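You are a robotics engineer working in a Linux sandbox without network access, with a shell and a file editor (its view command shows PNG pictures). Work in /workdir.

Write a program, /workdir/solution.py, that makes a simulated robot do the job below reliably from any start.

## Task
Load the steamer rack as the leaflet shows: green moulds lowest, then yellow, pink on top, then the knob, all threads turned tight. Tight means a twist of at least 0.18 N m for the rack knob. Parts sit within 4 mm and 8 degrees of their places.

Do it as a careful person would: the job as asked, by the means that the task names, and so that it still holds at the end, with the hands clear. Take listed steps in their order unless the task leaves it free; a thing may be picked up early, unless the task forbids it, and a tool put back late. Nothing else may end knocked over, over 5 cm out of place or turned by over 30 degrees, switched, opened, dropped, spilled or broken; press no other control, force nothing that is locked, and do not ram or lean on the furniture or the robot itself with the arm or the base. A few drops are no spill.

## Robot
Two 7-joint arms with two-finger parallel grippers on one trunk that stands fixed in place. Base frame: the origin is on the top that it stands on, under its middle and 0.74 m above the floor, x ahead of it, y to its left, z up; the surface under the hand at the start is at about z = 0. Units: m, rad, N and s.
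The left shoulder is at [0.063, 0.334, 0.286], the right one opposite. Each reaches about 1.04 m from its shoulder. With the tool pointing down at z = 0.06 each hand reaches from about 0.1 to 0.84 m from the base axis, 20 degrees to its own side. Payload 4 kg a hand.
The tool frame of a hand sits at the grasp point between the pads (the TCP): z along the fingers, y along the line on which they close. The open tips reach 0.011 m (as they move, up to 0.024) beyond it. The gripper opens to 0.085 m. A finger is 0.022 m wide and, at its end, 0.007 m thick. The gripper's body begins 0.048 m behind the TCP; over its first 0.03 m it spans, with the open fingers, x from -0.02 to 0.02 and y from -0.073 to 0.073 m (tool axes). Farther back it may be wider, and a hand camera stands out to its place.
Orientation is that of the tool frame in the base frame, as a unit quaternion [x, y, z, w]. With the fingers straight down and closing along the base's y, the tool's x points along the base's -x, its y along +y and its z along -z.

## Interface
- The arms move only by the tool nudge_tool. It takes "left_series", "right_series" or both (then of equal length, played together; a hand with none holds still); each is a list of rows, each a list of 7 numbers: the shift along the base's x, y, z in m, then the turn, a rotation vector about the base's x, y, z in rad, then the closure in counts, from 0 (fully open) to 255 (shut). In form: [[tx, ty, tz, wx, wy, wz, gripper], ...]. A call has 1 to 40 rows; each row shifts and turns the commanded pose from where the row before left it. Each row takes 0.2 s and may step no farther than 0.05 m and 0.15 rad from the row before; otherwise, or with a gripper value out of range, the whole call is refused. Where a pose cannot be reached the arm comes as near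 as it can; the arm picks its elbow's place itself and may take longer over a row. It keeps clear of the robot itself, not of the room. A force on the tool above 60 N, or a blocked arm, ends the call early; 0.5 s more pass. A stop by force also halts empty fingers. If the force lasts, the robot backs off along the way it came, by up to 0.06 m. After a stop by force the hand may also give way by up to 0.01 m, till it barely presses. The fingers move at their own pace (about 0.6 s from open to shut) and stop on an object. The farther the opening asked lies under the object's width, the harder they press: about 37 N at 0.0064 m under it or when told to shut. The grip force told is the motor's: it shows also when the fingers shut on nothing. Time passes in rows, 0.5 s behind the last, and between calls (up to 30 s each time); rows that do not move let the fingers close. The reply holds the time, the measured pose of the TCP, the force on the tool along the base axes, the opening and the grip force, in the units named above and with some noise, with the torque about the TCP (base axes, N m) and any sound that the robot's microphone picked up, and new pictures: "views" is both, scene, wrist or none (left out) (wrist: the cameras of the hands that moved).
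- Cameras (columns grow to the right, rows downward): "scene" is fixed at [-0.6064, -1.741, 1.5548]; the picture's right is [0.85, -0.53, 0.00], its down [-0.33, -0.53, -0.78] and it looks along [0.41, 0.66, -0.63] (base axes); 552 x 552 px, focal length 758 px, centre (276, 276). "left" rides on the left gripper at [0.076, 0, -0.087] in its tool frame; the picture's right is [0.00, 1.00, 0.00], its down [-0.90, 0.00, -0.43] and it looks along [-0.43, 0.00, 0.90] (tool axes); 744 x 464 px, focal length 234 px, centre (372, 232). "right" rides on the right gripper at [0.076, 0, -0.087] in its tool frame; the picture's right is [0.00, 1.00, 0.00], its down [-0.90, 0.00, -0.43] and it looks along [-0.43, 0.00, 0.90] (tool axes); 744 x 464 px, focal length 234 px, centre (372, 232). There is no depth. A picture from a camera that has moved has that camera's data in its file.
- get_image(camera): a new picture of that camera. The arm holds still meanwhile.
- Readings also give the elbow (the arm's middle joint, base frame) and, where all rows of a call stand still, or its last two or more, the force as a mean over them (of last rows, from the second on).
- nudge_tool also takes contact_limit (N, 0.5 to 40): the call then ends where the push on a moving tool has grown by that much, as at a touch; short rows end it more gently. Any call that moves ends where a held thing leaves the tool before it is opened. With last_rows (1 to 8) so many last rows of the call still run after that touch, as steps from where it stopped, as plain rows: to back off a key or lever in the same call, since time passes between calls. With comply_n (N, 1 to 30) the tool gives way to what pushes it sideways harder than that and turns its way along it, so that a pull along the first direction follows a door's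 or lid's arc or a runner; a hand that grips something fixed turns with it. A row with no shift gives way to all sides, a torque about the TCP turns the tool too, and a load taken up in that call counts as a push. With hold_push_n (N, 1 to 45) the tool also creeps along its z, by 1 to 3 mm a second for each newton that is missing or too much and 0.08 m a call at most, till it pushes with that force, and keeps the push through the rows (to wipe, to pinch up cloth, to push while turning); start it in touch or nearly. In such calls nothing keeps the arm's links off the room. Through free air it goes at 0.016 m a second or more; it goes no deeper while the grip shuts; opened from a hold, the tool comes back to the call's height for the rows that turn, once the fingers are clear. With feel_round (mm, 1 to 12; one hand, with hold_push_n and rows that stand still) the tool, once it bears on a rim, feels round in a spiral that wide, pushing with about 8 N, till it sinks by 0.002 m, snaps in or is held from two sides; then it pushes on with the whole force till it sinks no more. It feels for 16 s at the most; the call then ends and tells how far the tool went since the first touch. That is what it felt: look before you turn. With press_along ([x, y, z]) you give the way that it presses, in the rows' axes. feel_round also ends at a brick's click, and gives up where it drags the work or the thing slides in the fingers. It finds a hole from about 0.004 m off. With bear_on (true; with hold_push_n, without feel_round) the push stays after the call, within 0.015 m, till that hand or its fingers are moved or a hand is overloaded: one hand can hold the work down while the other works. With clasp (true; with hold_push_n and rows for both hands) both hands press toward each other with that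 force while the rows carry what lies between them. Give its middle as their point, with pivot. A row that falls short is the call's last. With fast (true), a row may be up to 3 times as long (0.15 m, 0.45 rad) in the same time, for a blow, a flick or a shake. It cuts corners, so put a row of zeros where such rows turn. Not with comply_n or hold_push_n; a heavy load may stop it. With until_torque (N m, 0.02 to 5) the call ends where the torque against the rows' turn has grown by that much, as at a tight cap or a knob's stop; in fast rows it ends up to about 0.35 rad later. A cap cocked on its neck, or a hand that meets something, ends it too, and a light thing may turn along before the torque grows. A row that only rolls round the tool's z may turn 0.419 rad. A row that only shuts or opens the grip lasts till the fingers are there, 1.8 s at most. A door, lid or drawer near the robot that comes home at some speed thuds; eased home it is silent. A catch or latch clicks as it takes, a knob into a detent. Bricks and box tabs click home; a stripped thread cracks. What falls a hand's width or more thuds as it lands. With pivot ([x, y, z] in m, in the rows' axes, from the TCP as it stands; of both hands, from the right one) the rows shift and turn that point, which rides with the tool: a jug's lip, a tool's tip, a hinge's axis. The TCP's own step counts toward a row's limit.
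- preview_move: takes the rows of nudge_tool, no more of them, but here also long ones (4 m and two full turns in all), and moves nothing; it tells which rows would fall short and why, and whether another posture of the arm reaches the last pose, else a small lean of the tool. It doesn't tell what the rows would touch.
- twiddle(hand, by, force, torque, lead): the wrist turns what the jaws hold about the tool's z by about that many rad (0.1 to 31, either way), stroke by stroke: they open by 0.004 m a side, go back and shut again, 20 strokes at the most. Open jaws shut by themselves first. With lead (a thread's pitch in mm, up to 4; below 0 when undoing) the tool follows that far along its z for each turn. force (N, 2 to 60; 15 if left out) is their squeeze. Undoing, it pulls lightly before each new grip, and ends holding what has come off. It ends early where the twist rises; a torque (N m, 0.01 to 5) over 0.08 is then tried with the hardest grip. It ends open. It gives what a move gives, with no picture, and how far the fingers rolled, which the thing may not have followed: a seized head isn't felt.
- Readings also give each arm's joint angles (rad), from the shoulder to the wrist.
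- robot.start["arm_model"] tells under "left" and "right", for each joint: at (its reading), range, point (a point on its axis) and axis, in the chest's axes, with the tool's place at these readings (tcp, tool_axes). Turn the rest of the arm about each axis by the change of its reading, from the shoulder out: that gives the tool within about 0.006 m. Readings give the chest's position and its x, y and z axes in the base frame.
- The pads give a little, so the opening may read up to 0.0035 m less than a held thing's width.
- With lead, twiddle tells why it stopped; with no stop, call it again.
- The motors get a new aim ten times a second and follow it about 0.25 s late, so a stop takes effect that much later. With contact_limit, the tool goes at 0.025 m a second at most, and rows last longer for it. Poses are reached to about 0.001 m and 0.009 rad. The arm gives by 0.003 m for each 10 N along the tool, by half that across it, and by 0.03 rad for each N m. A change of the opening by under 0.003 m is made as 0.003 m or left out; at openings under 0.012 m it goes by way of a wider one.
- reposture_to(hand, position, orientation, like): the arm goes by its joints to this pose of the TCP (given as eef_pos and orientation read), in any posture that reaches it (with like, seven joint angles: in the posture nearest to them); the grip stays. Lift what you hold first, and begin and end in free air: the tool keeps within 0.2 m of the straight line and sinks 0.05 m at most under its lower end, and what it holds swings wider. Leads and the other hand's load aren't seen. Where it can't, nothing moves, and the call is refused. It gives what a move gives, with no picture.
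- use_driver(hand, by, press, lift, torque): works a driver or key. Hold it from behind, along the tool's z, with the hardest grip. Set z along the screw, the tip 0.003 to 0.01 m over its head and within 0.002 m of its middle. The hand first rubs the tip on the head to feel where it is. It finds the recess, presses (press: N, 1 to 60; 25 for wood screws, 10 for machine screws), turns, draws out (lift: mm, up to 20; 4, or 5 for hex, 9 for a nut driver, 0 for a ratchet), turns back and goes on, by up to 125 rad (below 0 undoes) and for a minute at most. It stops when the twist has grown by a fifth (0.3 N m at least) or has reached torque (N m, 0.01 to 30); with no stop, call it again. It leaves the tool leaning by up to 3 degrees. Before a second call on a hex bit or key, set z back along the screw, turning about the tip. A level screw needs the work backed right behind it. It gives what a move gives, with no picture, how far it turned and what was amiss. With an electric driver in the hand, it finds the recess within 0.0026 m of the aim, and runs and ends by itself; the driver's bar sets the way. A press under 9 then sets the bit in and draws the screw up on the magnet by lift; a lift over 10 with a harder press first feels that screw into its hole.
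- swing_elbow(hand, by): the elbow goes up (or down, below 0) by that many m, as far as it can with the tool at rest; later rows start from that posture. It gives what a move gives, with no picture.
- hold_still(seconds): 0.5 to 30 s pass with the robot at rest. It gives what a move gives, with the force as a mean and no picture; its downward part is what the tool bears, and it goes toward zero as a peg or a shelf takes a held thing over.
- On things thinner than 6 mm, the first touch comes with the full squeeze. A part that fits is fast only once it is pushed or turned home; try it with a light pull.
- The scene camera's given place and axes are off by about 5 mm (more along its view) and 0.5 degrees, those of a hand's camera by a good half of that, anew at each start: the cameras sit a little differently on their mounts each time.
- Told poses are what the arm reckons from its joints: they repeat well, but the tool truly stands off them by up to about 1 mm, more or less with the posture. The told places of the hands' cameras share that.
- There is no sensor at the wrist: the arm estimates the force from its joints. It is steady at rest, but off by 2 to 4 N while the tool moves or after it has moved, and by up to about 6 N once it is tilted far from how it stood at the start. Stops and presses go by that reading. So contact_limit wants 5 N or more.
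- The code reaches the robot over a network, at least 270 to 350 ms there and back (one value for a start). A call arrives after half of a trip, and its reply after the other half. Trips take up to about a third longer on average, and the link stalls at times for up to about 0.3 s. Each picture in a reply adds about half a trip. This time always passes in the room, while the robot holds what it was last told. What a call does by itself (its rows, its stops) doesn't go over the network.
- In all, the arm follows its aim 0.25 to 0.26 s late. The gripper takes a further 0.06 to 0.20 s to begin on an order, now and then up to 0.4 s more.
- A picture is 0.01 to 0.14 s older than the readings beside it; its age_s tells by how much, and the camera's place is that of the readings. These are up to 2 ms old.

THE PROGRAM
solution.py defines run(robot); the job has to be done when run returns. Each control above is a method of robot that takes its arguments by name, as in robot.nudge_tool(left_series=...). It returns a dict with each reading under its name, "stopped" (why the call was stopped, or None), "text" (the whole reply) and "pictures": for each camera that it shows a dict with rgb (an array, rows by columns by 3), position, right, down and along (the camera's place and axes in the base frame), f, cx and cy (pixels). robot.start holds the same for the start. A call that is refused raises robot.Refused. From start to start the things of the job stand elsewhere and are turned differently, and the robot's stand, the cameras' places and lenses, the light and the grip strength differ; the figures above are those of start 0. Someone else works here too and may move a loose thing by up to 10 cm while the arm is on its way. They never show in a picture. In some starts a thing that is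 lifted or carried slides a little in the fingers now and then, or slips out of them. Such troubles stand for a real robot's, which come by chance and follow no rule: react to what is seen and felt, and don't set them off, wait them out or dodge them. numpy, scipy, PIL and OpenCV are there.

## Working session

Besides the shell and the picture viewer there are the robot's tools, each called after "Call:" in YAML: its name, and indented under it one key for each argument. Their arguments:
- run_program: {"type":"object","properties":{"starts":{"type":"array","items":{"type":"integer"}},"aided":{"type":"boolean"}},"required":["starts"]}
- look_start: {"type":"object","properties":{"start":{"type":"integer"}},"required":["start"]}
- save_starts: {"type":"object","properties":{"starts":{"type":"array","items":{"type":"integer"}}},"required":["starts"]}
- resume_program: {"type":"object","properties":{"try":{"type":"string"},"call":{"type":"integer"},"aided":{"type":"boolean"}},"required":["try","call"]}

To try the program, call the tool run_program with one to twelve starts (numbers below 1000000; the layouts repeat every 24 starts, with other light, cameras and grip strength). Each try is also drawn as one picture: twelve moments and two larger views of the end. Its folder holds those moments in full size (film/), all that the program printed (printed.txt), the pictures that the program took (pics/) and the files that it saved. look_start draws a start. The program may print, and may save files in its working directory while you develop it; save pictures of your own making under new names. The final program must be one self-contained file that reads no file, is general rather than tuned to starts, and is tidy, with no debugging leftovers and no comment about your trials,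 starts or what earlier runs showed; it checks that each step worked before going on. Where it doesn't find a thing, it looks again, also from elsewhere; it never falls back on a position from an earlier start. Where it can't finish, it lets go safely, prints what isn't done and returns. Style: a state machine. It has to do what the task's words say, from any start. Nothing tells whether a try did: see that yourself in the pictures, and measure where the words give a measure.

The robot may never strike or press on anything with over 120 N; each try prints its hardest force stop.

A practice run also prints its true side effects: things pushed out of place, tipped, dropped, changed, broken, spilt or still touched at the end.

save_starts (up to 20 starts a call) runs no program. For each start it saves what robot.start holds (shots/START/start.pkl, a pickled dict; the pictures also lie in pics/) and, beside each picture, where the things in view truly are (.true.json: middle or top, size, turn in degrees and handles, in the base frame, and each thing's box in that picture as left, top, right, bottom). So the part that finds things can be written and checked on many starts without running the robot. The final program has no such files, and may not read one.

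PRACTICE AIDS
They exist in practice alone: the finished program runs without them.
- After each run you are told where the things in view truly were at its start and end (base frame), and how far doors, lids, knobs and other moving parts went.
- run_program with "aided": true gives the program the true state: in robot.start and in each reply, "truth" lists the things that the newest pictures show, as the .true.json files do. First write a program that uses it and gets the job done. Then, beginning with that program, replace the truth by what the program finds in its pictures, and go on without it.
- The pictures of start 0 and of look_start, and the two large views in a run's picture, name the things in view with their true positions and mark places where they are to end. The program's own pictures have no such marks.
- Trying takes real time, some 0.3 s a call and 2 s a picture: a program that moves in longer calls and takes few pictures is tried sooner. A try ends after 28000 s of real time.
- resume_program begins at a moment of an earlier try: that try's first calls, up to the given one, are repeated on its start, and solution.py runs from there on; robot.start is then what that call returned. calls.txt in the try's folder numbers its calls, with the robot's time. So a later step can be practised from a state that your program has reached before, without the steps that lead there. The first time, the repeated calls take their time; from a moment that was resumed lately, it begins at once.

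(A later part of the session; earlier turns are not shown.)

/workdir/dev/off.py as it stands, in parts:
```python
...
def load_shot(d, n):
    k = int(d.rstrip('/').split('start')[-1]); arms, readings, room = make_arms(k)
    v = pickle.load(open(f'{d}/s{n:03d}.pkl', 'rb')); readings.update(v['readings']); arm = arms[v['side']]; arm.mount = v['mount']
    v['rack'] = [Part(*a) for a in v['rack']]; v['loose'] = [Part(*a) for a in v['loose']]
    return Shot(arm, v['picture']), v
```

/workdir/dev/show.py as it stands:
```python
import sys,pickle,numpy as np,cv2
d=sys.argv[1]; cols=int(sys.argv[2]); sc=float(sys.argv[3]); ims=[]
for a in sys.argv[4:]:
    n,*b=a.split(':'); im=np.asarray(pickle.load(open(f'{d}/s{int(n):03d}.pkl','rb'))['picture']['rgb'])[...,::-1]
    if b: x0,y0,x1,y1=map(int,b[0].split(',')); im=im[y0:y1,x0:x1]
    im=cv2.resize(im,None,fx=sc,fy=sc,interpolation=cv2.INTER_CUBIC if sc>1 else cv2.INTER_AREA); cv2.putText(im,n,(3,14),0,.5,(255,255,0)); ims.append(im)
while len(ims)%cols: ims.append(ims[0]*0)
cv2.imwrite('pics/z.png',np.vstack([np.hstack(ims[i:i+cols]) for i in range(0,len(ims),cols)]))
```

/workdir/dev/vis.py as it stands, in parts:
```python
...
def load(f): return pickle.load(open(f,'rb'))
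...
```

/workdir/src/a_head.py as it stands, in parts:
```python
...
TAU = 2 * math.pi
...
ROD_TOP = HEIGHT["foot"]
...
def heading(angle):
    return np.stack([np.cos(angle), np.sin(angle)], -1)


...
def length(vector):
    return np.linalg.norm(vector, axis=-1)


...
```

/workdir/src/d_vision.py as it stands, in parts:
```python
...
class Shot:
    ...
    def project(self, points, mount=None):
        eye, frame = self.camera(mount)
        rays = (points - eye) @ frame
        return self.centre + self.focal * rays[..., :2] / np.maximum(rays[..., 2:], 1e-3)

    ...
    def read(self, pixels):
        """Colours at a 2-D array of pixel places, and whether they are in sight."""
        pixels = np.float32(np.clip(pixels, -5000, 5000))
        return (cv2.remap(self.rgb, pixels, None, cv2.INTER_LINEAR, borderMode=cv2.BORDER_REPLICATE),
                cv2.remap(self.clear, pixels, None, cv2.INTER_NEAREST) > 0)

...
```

```bash
cd /workdir; rm -f pics/z.png; python3 dev/show.py runs/009_start7 3 0.6 7 8 9 10 11 12 14 15 17 18 19 20 21 23 24; cut -c1-200 runs/009_start7/log.txt | sed -n 111,260p | grep -v "other {}" | sed 's/\["[a-z]* joints allow.*//' | cut -c1-170
```

```text
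== grasp (rack 2)
  #69 t208.3 r 3 {} pos [ 0.4512 -0.3151  0.0751] F [ 0.2 -0.8  0.6] M [0.08, -0.09, 0.09] open 0.068 grip 0.1 stop None 
  #70 t210.1 r 2 {'contact_limit': 8} pos [ 0.4509 -0.315   0.0499] F [0.5 0.9 0. ] M [-0.11, 0.02, -0.05] open 0.068 grip 0.1 stop None 
  #71 t211.5 r 1 {} pos [ 0.4508 -0.3151  0.0503] F [0.4 0.9 0.1] M [-0.09, 0.0, -0.06] open 0.0518 grip 16.7 stop None 
== carry (rack 2)
  #72 t213.0 r 3 {} pos [ 0.4508 -0.3159  0.0601] F [ 0.4  0.9 -0.7] M [-0.2, -0.01, -0.1] open 0.0518 grip 16.9 stop None 
  #73 t217.8 r 20 {} pos [ 0.4543 -0.0014  0.1291] F [ 0.1  0.7 -0.4] M [0.02, -0.09, 0.02] open 0.0518 grip 17.0 stop None 
== seat (rack 2)
  #74 shot s014 right
    truth near rack: [('stefo', [0.404, 0.001, 0.081], -52.0, 0), ('gremo', [0.381, -0.04, 0.035], -135.0, 1), ('gremo', [0.451, 0.001, 0.1], -119.0, 0), ('stepl', [0.404
  fit mould n1 -> [0.4507 0.0011] base 0.0830 yaw 75.0 d [0.7 0.4 0. ] match [0.67]
  fit plate n1 -> [0.4041 0.0013] base 0.0360 yaw -0.7 d [0.  0.5 0. ] match [0.71]
  #75 t219.5 r 1 {} pos [ 0.4528 -0.0022  0.1291] F [ 0.1  0.6 -0.6] M [-0.01, -0.1, 0.01] open 0.0518 grip 16.9 stop None 
  #76 t222.8 r 4 {'contact_limit': 8} pos [ 0.4532 -0.0021  0.0666] F [-0.1  0.1 -0.5] M [-0.05, -0.15, 0.08] open 0.0518 grip 17.2 stop None 
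== release (rack 2)
  #77 t224.0 r 1 {} pos [ 0.4533 -0.0021  0.067 ] F [-0.1  0.1  0. ] M [-0.05, -0.16, 0.08] open 0.068 grip 0.2 stop None 
  #78 t226.4 r 8 {} pos [ 0.4535 -0.0016  0.2111] F [ 0.4  0.2 -0.3] M [-0.13, -0.06, 0.09] open 0.068 grip 0.1 stop None 
  #79 shot s015 right
    truth near rack: [('stefo', [0.404, 0.001, 0.081], -52.0, 0), ('gremo', [0.375, -0.034, 0.036], -139.0, 0), ('gremo', [0.448, -0.006, 0.036], -129.0, 0), ('stepl', [0
== choose (rack 3)
  plan right green mould [ 0.2798 -0.161 ] -> [0.3816 0.0416] az 60->90 tilt 20 ease 0.57 cpu 2.7
== approach (rack 3)
  #80 t230.7 r 1 {} pos [ 0.4536 -0.0017  0.2111] F [ 0.5  0.1 -0.2] M [-0.12, -0.05, 0.09] open 0.068 grip 0.1 stop None 
  #84 shot s016 right
    truth near rack: [('stefo', [0.404, 0.001, 0.081], -52.0, 0), ('gremo', [0.375, -0.034, 0.036], -139.0, 0), ('gremo', [0.448, -0.006, 0.036], -129.0, 0), ('stepl', [0
  fit green mould n1 -> [ 0.2793 -0.1615] base 0.0040 yaw -0.0 d [-0.5 -0.5  0. ] match [0.63]
  fit green mould n4 -> [ 0.2796 -0.1612] base 0.0043 yaw -0.0 d [0.3 0.3 0.3] match [0.8]
  fit green mould n1 -> [ 0.2793 -0.1615] base 0.0040 yaw -0.0 d [-0.3 -0.3  0. ] match [0.73]
== grasp (rack 3)
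  #85 t247.3 r 3 {} pos [ 0.2815 -0.1584  0.075 ] F [-0.1  0.5 -0.1] M [-0.08, -0.24, 0.08] open 0.068 grip 0.0 stop None 
  #86 t249.1 r 2 {'contact_limit': 8} pos [ 0.2815 -0.1583  0.0501] F [-0.9 -0.6  0.4] M [0.09, -0.19, 0.1] open 0.068 grip 0.1 stop None 
  #87 t250.6 r 1 {} pos [ 0.2817 -0.1582  0.0506] F [-0.7 -0.6  0.5] M [0.1, -0.17, 0.04] open 0.0515 grip 17.7 stop None 
== carry (rack 3)
  #88 t252.0 r 3 {} pos [ 0.2811 -0.1577  0.0606] F [-1.1 -0.3 -0.6] M [0.08, -0.29, 0.21] open 0.0515 grip 17.3 stop None 
  #89 t257.1 r 21 {} pos [0.3818 0.0462 0.2355] F [-1.1  0.2 -0.4] M [-0.01, -0.28, 0.08] open 0.0515 grip 17.3 stop None 
== seat (rack 3)
  #90 shot s017 right
    truth near rack: [('gremo', [0.375, -0.034, 0.036], -139.0, 0), ('gremo', [0.382, 0.042, 0.206], -60.0, 0), ('gremo', [0.448, -0.006, 0.036], -129.0, 0), ('stepl', [0
  fit mould n1 -> [0.3811 0.0419] base 0.1890 yaw 30.0 d [-0.5  0.3  0. ] match [0.64]
  fit plate n1 -> [0.4027 0.0021] base 0.0360 yaw -7.9 d [-1.4  0.9  0. ] match [0.57]
  #91 t258.6 r 1 {} pos [0.3858 0.0484 0.2354] F [-1.   0.4 -0.6] M [-0.16, -0.19, 0.13] open 0.0515 grip 17.2 stop None 
  #92 t266.2 r 9 {'contact_limit': 8} pos [0.386  0.049  0.0671] F [-0.1  0.4  0.3] M [-0.03, -0.04, -0.02] open 0.0515 grip 17.5 stop None 
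== release (rack 3)
  #93 t267.7 r 1 {} pos [0.3861 0.049  0.0673] F [-0.2  0.3  0.7] M [-0.04, -0.05, -0.02] open 0.0684 grip 0.0 stop None 
  #94 t270.2 r 8 {} pos [0.386  0.0488 0.2115] F [0.3 0.9 0.1] M [-0.09, -0.05, -0.03] open 0.0684 grip 0.0 stop None 
  #95 shot s018 right
    truth near rack: [('gremo', [0.375, -0.034, 0.036], -139.0, 0), ('gremo', [0.386, 0.045, 0.036], -59.0, 0), ('gremo', [0.448, -0.006, 0.036], -129.0, 0), ('stepl', [0
== choose (rack 4)
  plan left spacer [0.5023 0.4965] -> [0.4041 0.0015] az -45->-105 tilt 38 ease 0.45 cpu 2.6
== approach (rack 4)
  #99 t283.4 l 1 {} pos [0.24   0.2997 0.2205] F [-1.7 -0.1  0.3] M [0.03, -0.4, -0.03] open 0.0392 grip 0.0 stop None 
  #109 shot s019 left
    truth near rack: [('gremo', [0.375, -0.034, 0.036], -139.0, 0), ('gremo', [0.386, 0.045, 0.036], -59.0, 0), ('gremo', [0.448, -0.006, 0.036], -129.0, 0), ('stepl', [0
  fit spacer n1 -> [0.5038 0.4984] base 0.0020 yaw 0.0 d [1.5 1.8 0. ] match [0.93]
  fit spacer n4 -> [0.5037 0.4984] base -0.0001 yaw 0.0 d [-0.1  0.  -2.1] match [0.9]
  fit spacer n1 -> [0.5038 0.4984] base 0.0000 yaw 0.0 d [ 0.1 -0.1  0. ] match [0.87]
== grasp (rack 4)
  #110 t317.6 l 2 {} pos [0.51   0.4915 0.0655] F [-0.7  0.2  1.9] M [-0.12, -0.36, -0.04] open 0.0392 grip 0.2 stop None 
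  #111 t319.5 l 2 {'contact_limit': 8} pos [0.51   0.4914 0.041 ] F [-0.2  1.4  2. ] M [-0.2, -0.38, 0.07] open 0.0392 grip 0.1 stop None 
  #112 t320.9 l 1 {} pos [0.5101 0.4914 0.0413] F [-0.1  1.6  2.2] M [-0.22, -0.38, 0.12] open 0.022 grip 35.1 stop None 
== carry (rack 4)
  #113 t322.4 l 3 {} pos [0.5107 0.4915 0.0511] F [-1.3  0.6  0.6] M [-0.19, -0.39, 0.03] open 0.022 grip 35.5 stop None 
  #114 t330.4 l 36 {} pos [ 0.4017 -0.0076  0.2299] F [0.8 1.8 1.7] M [-0.38, -0.04, -0.03] open 0.022 grip 35.4 stop None 
== seat (rack 4)
  #115 shot s020 left
    truth near rack: [('gremo', [0.386, 0.045, 0.036], -59.0, 0), ('gremo', [0.448, -0.006, 0.036], -129.0, 0), ('stepl', [0.403, 0.001, 0.044], -98.0, 0), ('racsp', [0.4
  fit spacer n1 -> [0.4033 0.0014] base 0.1890 yaw -60.0 d [-0.7 -0.1  0. ] match [0.47]
  #116 t331.9 l 1 {} pos [ 0.4019 -0.0074  0.2299] F [0.8 1.8 1.3] M [-0.33, -0.05, 0.0] open 0.022 grip 35.8 stop None 
  #117 t338.1 l 7 {'contact_limit': 8} pos [ 0.4024 -0.0076  0.0958] F [-0.1  1.9  2.3] M [-0.48, -0.04, 0.03] open 0.022 grip 35.7 stop None 
== release (rack 4)
  #118 t339.4 l 1 {} pos [ 0.4024 -0.0075  0.0958] F [-0.1  1.8  2.2] M [-0.46, -0.06, 0.02] open 0.0374 grip 0.1 stop None 
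  #119 t341.4 l 6 {} pos [ 0.4022 -0.0074  0.2146] F [-1.1  2.   1.9] M [-0.38, -0.11, -0.16] open 0.0374 grip 0.1 stop None 
  #120 shot s021 left
    truth near rack: [('gremo', [0.386, 0.045, 0.036], -59.0, 0), ('gremo', [0.448, -0.006, 0.036], -129.0, 0), ('stepl', [0.403, 0.001, 0.044], -98.0, 0), ('racsp', [0.4
== choose (rack 5)
  plan left plate [0.4484 0.2861] -> [0.4041 0.0015] az 30->22 tilt 38 ease 0.42 cpu 2.0
== approach (rack 5)
  #121 t344.9 l 1 {} pos [ 0.402  -0.0074  0.2141] F [-0.7  1.6  1.7] M [-0.33, -0.05, -0.15] open 0.0374 grip 0.1 stop None 
  #124 shot s022 left
    truth near rack: [('gremo', [0.386, 0.045, 0.036], -59.0, 0), ('gremo', [0.448, -0.006, 0.036], -129.0, 0), ('stepl', [0.403, 0.001, 0.044], -98.0, 0), ('racsp', [0.4
  fit plate n1 -> [0.4488 0.2865] base 0.0040 yaw 0.1 d [0.4 0.4 0. ] match [0.91]
  fit plate n4 -> [0.4486 0.2863] base 0.0035 yaw 0.1 d [-0.1 -0.2 -0.5] match [0.94]
  fit plate n1 -> [0.4488 0.2865] base 0.0035 yaw 0.1 d [0.1 0.2 0. ] match [0.96]
== grasp (rack 5)
  #125 t362.7 l 2 {} pos [0.4554 0.2897 0.06  ] F [-1.3  0.2  0.6] M [0.26, -0.19, 0.21] open 0.0374 grip 0.1 stop None 
  #126 t364.5 l 2 {'contact_limit': 8} pos [0.4547 0.2897 0.0353] F [0.1 1.5 0.4] M [-0.01, -0.11, 0.13] open 0.0374 grip 0.0 stop None 
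  #127 t365.9 l 1 {} pos [0.4548 0.2898 0.0356] F [0.1 1.3 0.5] M [0.01, -0.08, 0.1] open 0.0238 grip 35.8 stop None 
== carry (rack 5)
  #128 t367.3 l 3 {} pos [0.4555 0.2907 0.0448] F [-0.5  0.9 -2.5] M [-0.01, 0.05, 0.08] open 0.0238 grip 35.7 stop None 
  #129 t373.0 l 24 {} pos [0.4113 0.0041 0.2203] F [ 0.   1.1 -0.6] M [-0.12, -0.01, 0.11] open 0.0238 grip 35.1 stop None 
== seat (rack 5)
  #130 shot s023 left
    truth near rack: [('gremo', [0.448, -0.006, 0.036], -129.0, 0), ('stepl', [0.403, 0.001, 0.044], -98.0, 0), ('racsp', [0.404, 0.0, 0.067], -127.0, 0), ('stepl', [0.40
  fit plate n1 -> [0.4041 0.0027] base 0.1887 yaw -7.7 d [ 0.   1.2 -0.3] match [0.86]
  #131 t374.6 l 1 {} pos [0.4109 0.0034 0.2212] F [-0.5  1.1 -0.2] M [-0.1, -0.11, 0.12] open 0.0238 grip 36.0 stop None 
  #132 t379.8 l 6 {'contact_limit': 8} pos [0.4107 0.0031 0.1127] F [-0.8  1.3 -1. ] M [-0.2, -0.11, 0.16] open 0.0238 grip 35.6 stop None 
== release (rack 5)
  #133 t381.0 l 1 {} pos [0.411  0.0032 0.1135] F [-0.8  0.1 -0.5] M [-0.14, 0.01, 0.0] open 0.0392 grip 0.1 stop None 
  #134 t383.0 l 6 {} pos [0.4112 0.0031 0.2151] F [-0.1  0.3  0.2] M [-0.04, -0.12, -0.16] open 0.0392 grip 0.0 stop None 
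  #135 shot s024 left
    truth near rack: [('gremo', [0.448, -0.006, 0.036], -129.0, 0), ('stepl', [0.403, 0.001, 0.044], -98.0, 0), ('racsp', [0.404, 0.0, 0.067], -127.0, 0), ('stepl', [0.40
```

View /workdir/pics/z.png

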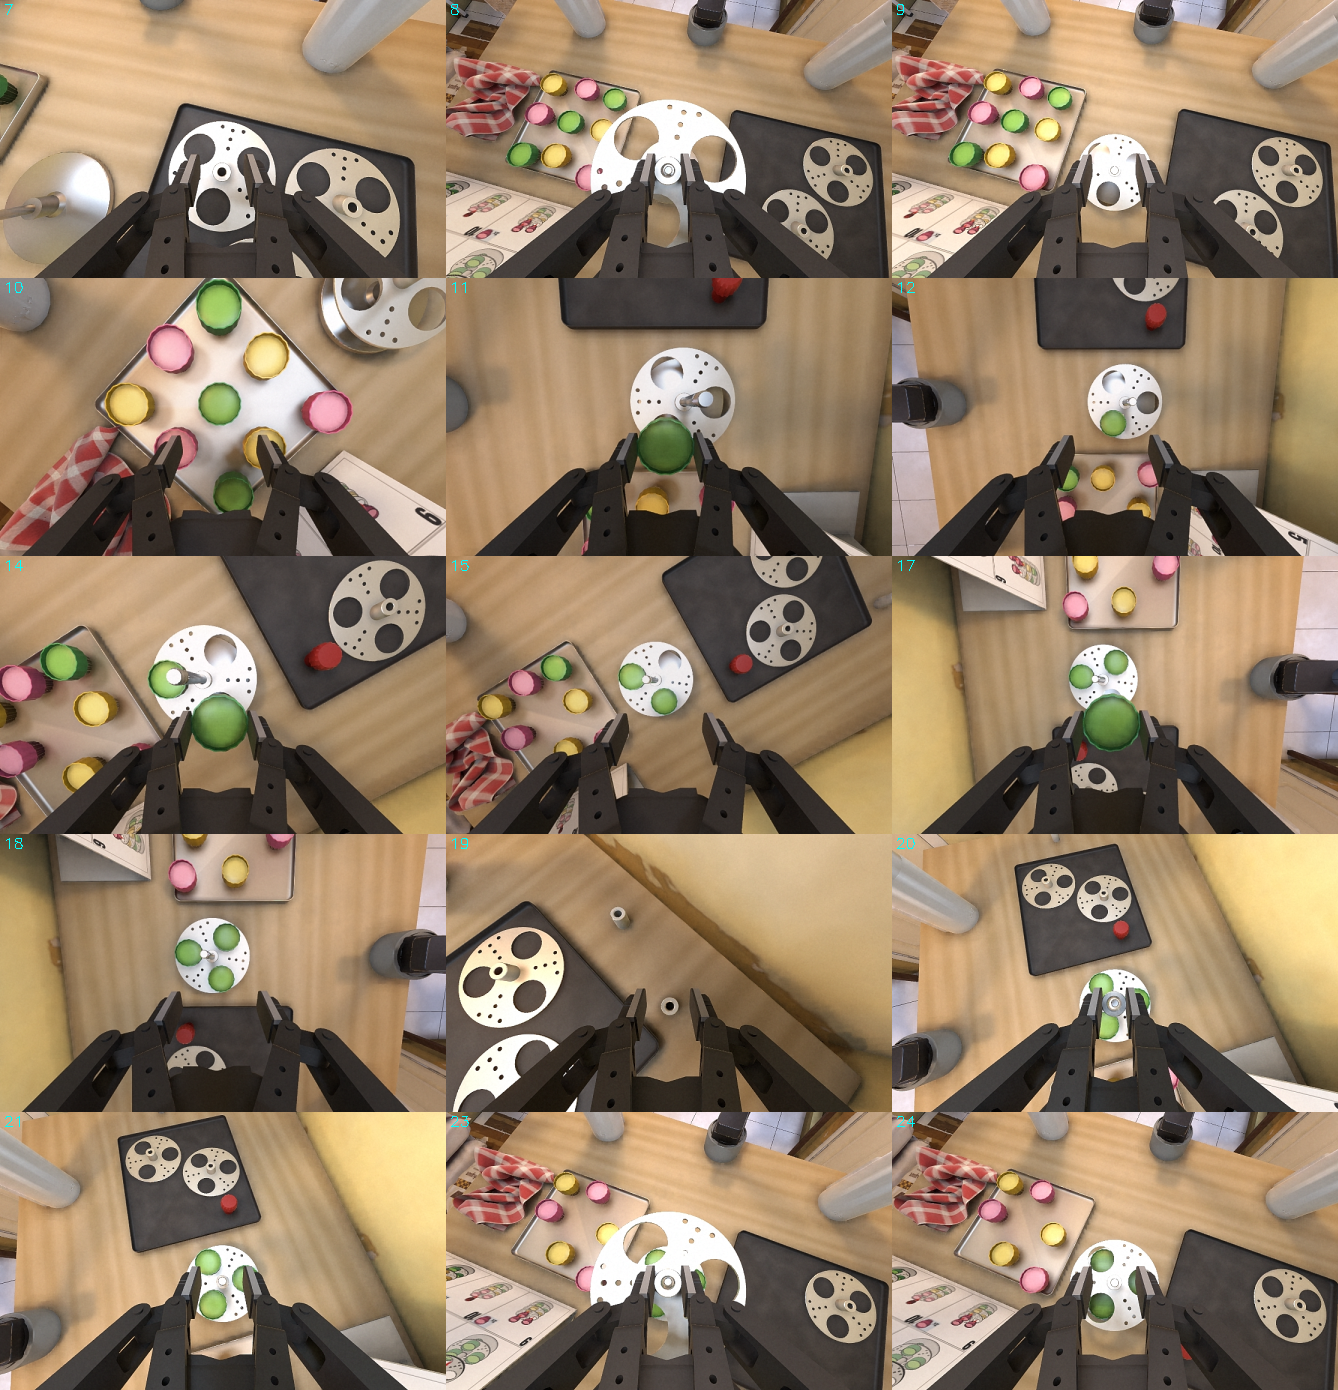

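```bash
cd /workdir; rm -f pics/z.png; python3 dev/show.py runs/009_start7 3 5 8:332,245,412,325 20:332,245,412,325 23:332,245,412,325 9:332,245,412,325 21:332,245,412,325 24:332,245,412,325; python3 -c "
import json;j=json.load(open('/workdir/shots/0/pics/000_scene.true.json'));print(type(j)); 
print(json.dumps(j)[:1500])"; ls start0/pics; cat start0/pics/000_scene.json | head -c 1500
```

```text
<class 'dict'>
{"time_s": 0.0, "things": [{"name": "steamer rack foot", "centre": [0.248, -0.143, 0.081], "size": [0.14, 0.14, 0.162], "yaw": -149.0, "tilt": 0, "foot_top_z": [0.0, 0.162], "box": [219, 258, 252, 314]}, {"name": "steamer plate", "centre": [0.258, 0.217, 0.014], "size": [0.151, 0.151, 0.02], "yaw": -90.0, "tilt": 0, "foot_top_z": [0.004, 0.024], "box": [159, 228, 177, 253]}, {"name": "green cake mould", "centre": [0.308, -0.39, 0.021], "size": [0.052, 0.052, 0.034], "yaw": -90.0, "tilt": 0, "foot_top_z": [0.004, 0.038], "box": [280, 323, 298, 341]}, {"name": "green cake mould", "centre": [0.23, -0.312, 0.021], "size": [0.052, 0.052, 0.034], "yaw": -90.0, "tilt": 0, "foot_top_z": [0.004, 0.038], "box": [244, 317, 262, 335]}, {"name": "green cake mould", "centre": [0.386, -0.468, 0.021], "size": [0.052, 0.052, 0.034], "yaw": -90.0, "tilt": 0, "foot_top_z": [0.004, 0.038], "box": [317, 328, 336, 347]}, {"name": "rack spacer", "centre": [0.371, 0.358, 0.013], "size": [0.022, 0.021, 0.026], "yaw": -156.0, "tilt": 0, "foot_top_z": [0.0, 0.026]}, {"name": "steamer plate", "centre": [0.258, 0.053, 0.014], "size": [0.151, 0.151, 0.02], "yaw": -90.0, "tilt": 0, "foot_top_z": [0.004, 0.024], "box": [198, 251, 226, 274]}, {"name": "yellow cake mould", "centre": [0.091, -0.436, 0.017], "size": [0.052, 0.052, 0.034], "yaw": -104.0, "tilt": 0, "foot_top_z": [0.0, 0.034], "box":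 [224, 361, 242, 381]}, {"name": "yellow cake mould", "centre": [0.308, -0.312, 0.021], "size": [0.052, 0.052, 0.03
000_left.json
000_left.png
000_right.json
000_right.png
000_scene.json
000_scene.png
{"position": [-0.6064, -1.741, 1.5548], "right": [0.8471, -0.5315, 0.0], "down": [-0.3344, -0.5329, -0.7773], "along": [0.4131, 0.6584, -0.6292], "f": 758.3, "cx": 276.0, "cy": 276.0, "age_s": 0.08}
```

View /workdir/pics/z.png

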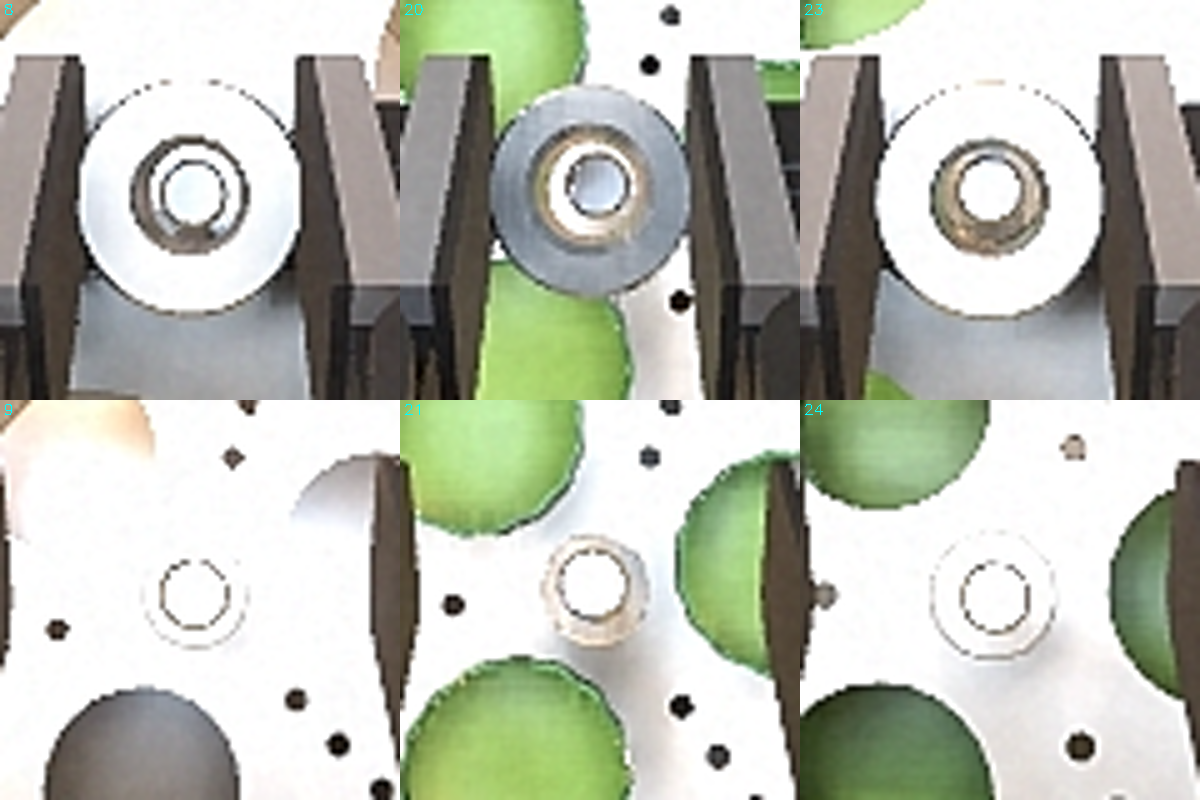

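```bash
cd /workdir; export OMP_NUM_THREADS=1; cat > dev/t_rod.py <<'E'
exec(open('/workdir/dev/off.py').read())
for n in (8,20,23,9,21,24):
    shot,v=load_shot('runs/009_start7',n); xy=v['foot']; within=0.0035
    steps = np.arange(-within, within, 0.0001)
    places = np.dstack(np.meshgrid(xy[0] + steps, xy[1] + steps)).reshape(-1, 1, 2)
    around = heading(np.arange(24) * TAU / 24)
    g=lambda r: shot.read(shot.project(np.dstack([places + r * around, np.full((len(places), 24), ROD_TOP)])))[0].mean(-1)
    out=[]
    for ri,rr in ((.0028,.0040),(.0028,.0042),(.003,.0044)):
        i,r,o=g(ri),g(rr),g(rr+0.0013)
        c=np.tanh((i-r)/15).mean(1)+0.3*np.tanh((o-r)/15).mean(1)
        far=length(places[:,0]-places[c.argmax(),0])>0.0015
        out.append(f"{c.max():.2f} ({c[far].max():.2f}) {((places[c.argmax(),0]-xy)*1000).round(1)}")
    print(n,' | '.join(out))
E
python3 dev/t_rod.py
```

```text
8 1.11 (0.68) [-0.3  0.8] | 1.17 (0.61) [-0.1  0.7] | 1.19 (0.62) [0.  0.8]
20 1.16 (0.46) [0.1 0.4] | 1.19 (0.53) [0.1 0.2] | 1.17 (0.54) [0.  0.2]
23 0.83 (0.67) [-0.9  0.6] | 0.92 (0.76) [-0.8  1. ] | 0.98 (0.75) [-0.5  0.9]
9 1.16 (0.30) [-0.3  1.1] | 1.24 (0.31) [-0.3  1.1] | 1.26 (0.31) [-0.1  1.1]
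21 0.90 (0.72) [-0.3  0.6] | 1.07 (0.42) [0.1 0.3] | 1.22 (0.38) [0.1 0.3]
24 1.07 (0.28) [-0.5  0.7] | 1.22 (0.31) [-0.5  0.6] | 1.26 (0.34) [-0.6  0.6]
```

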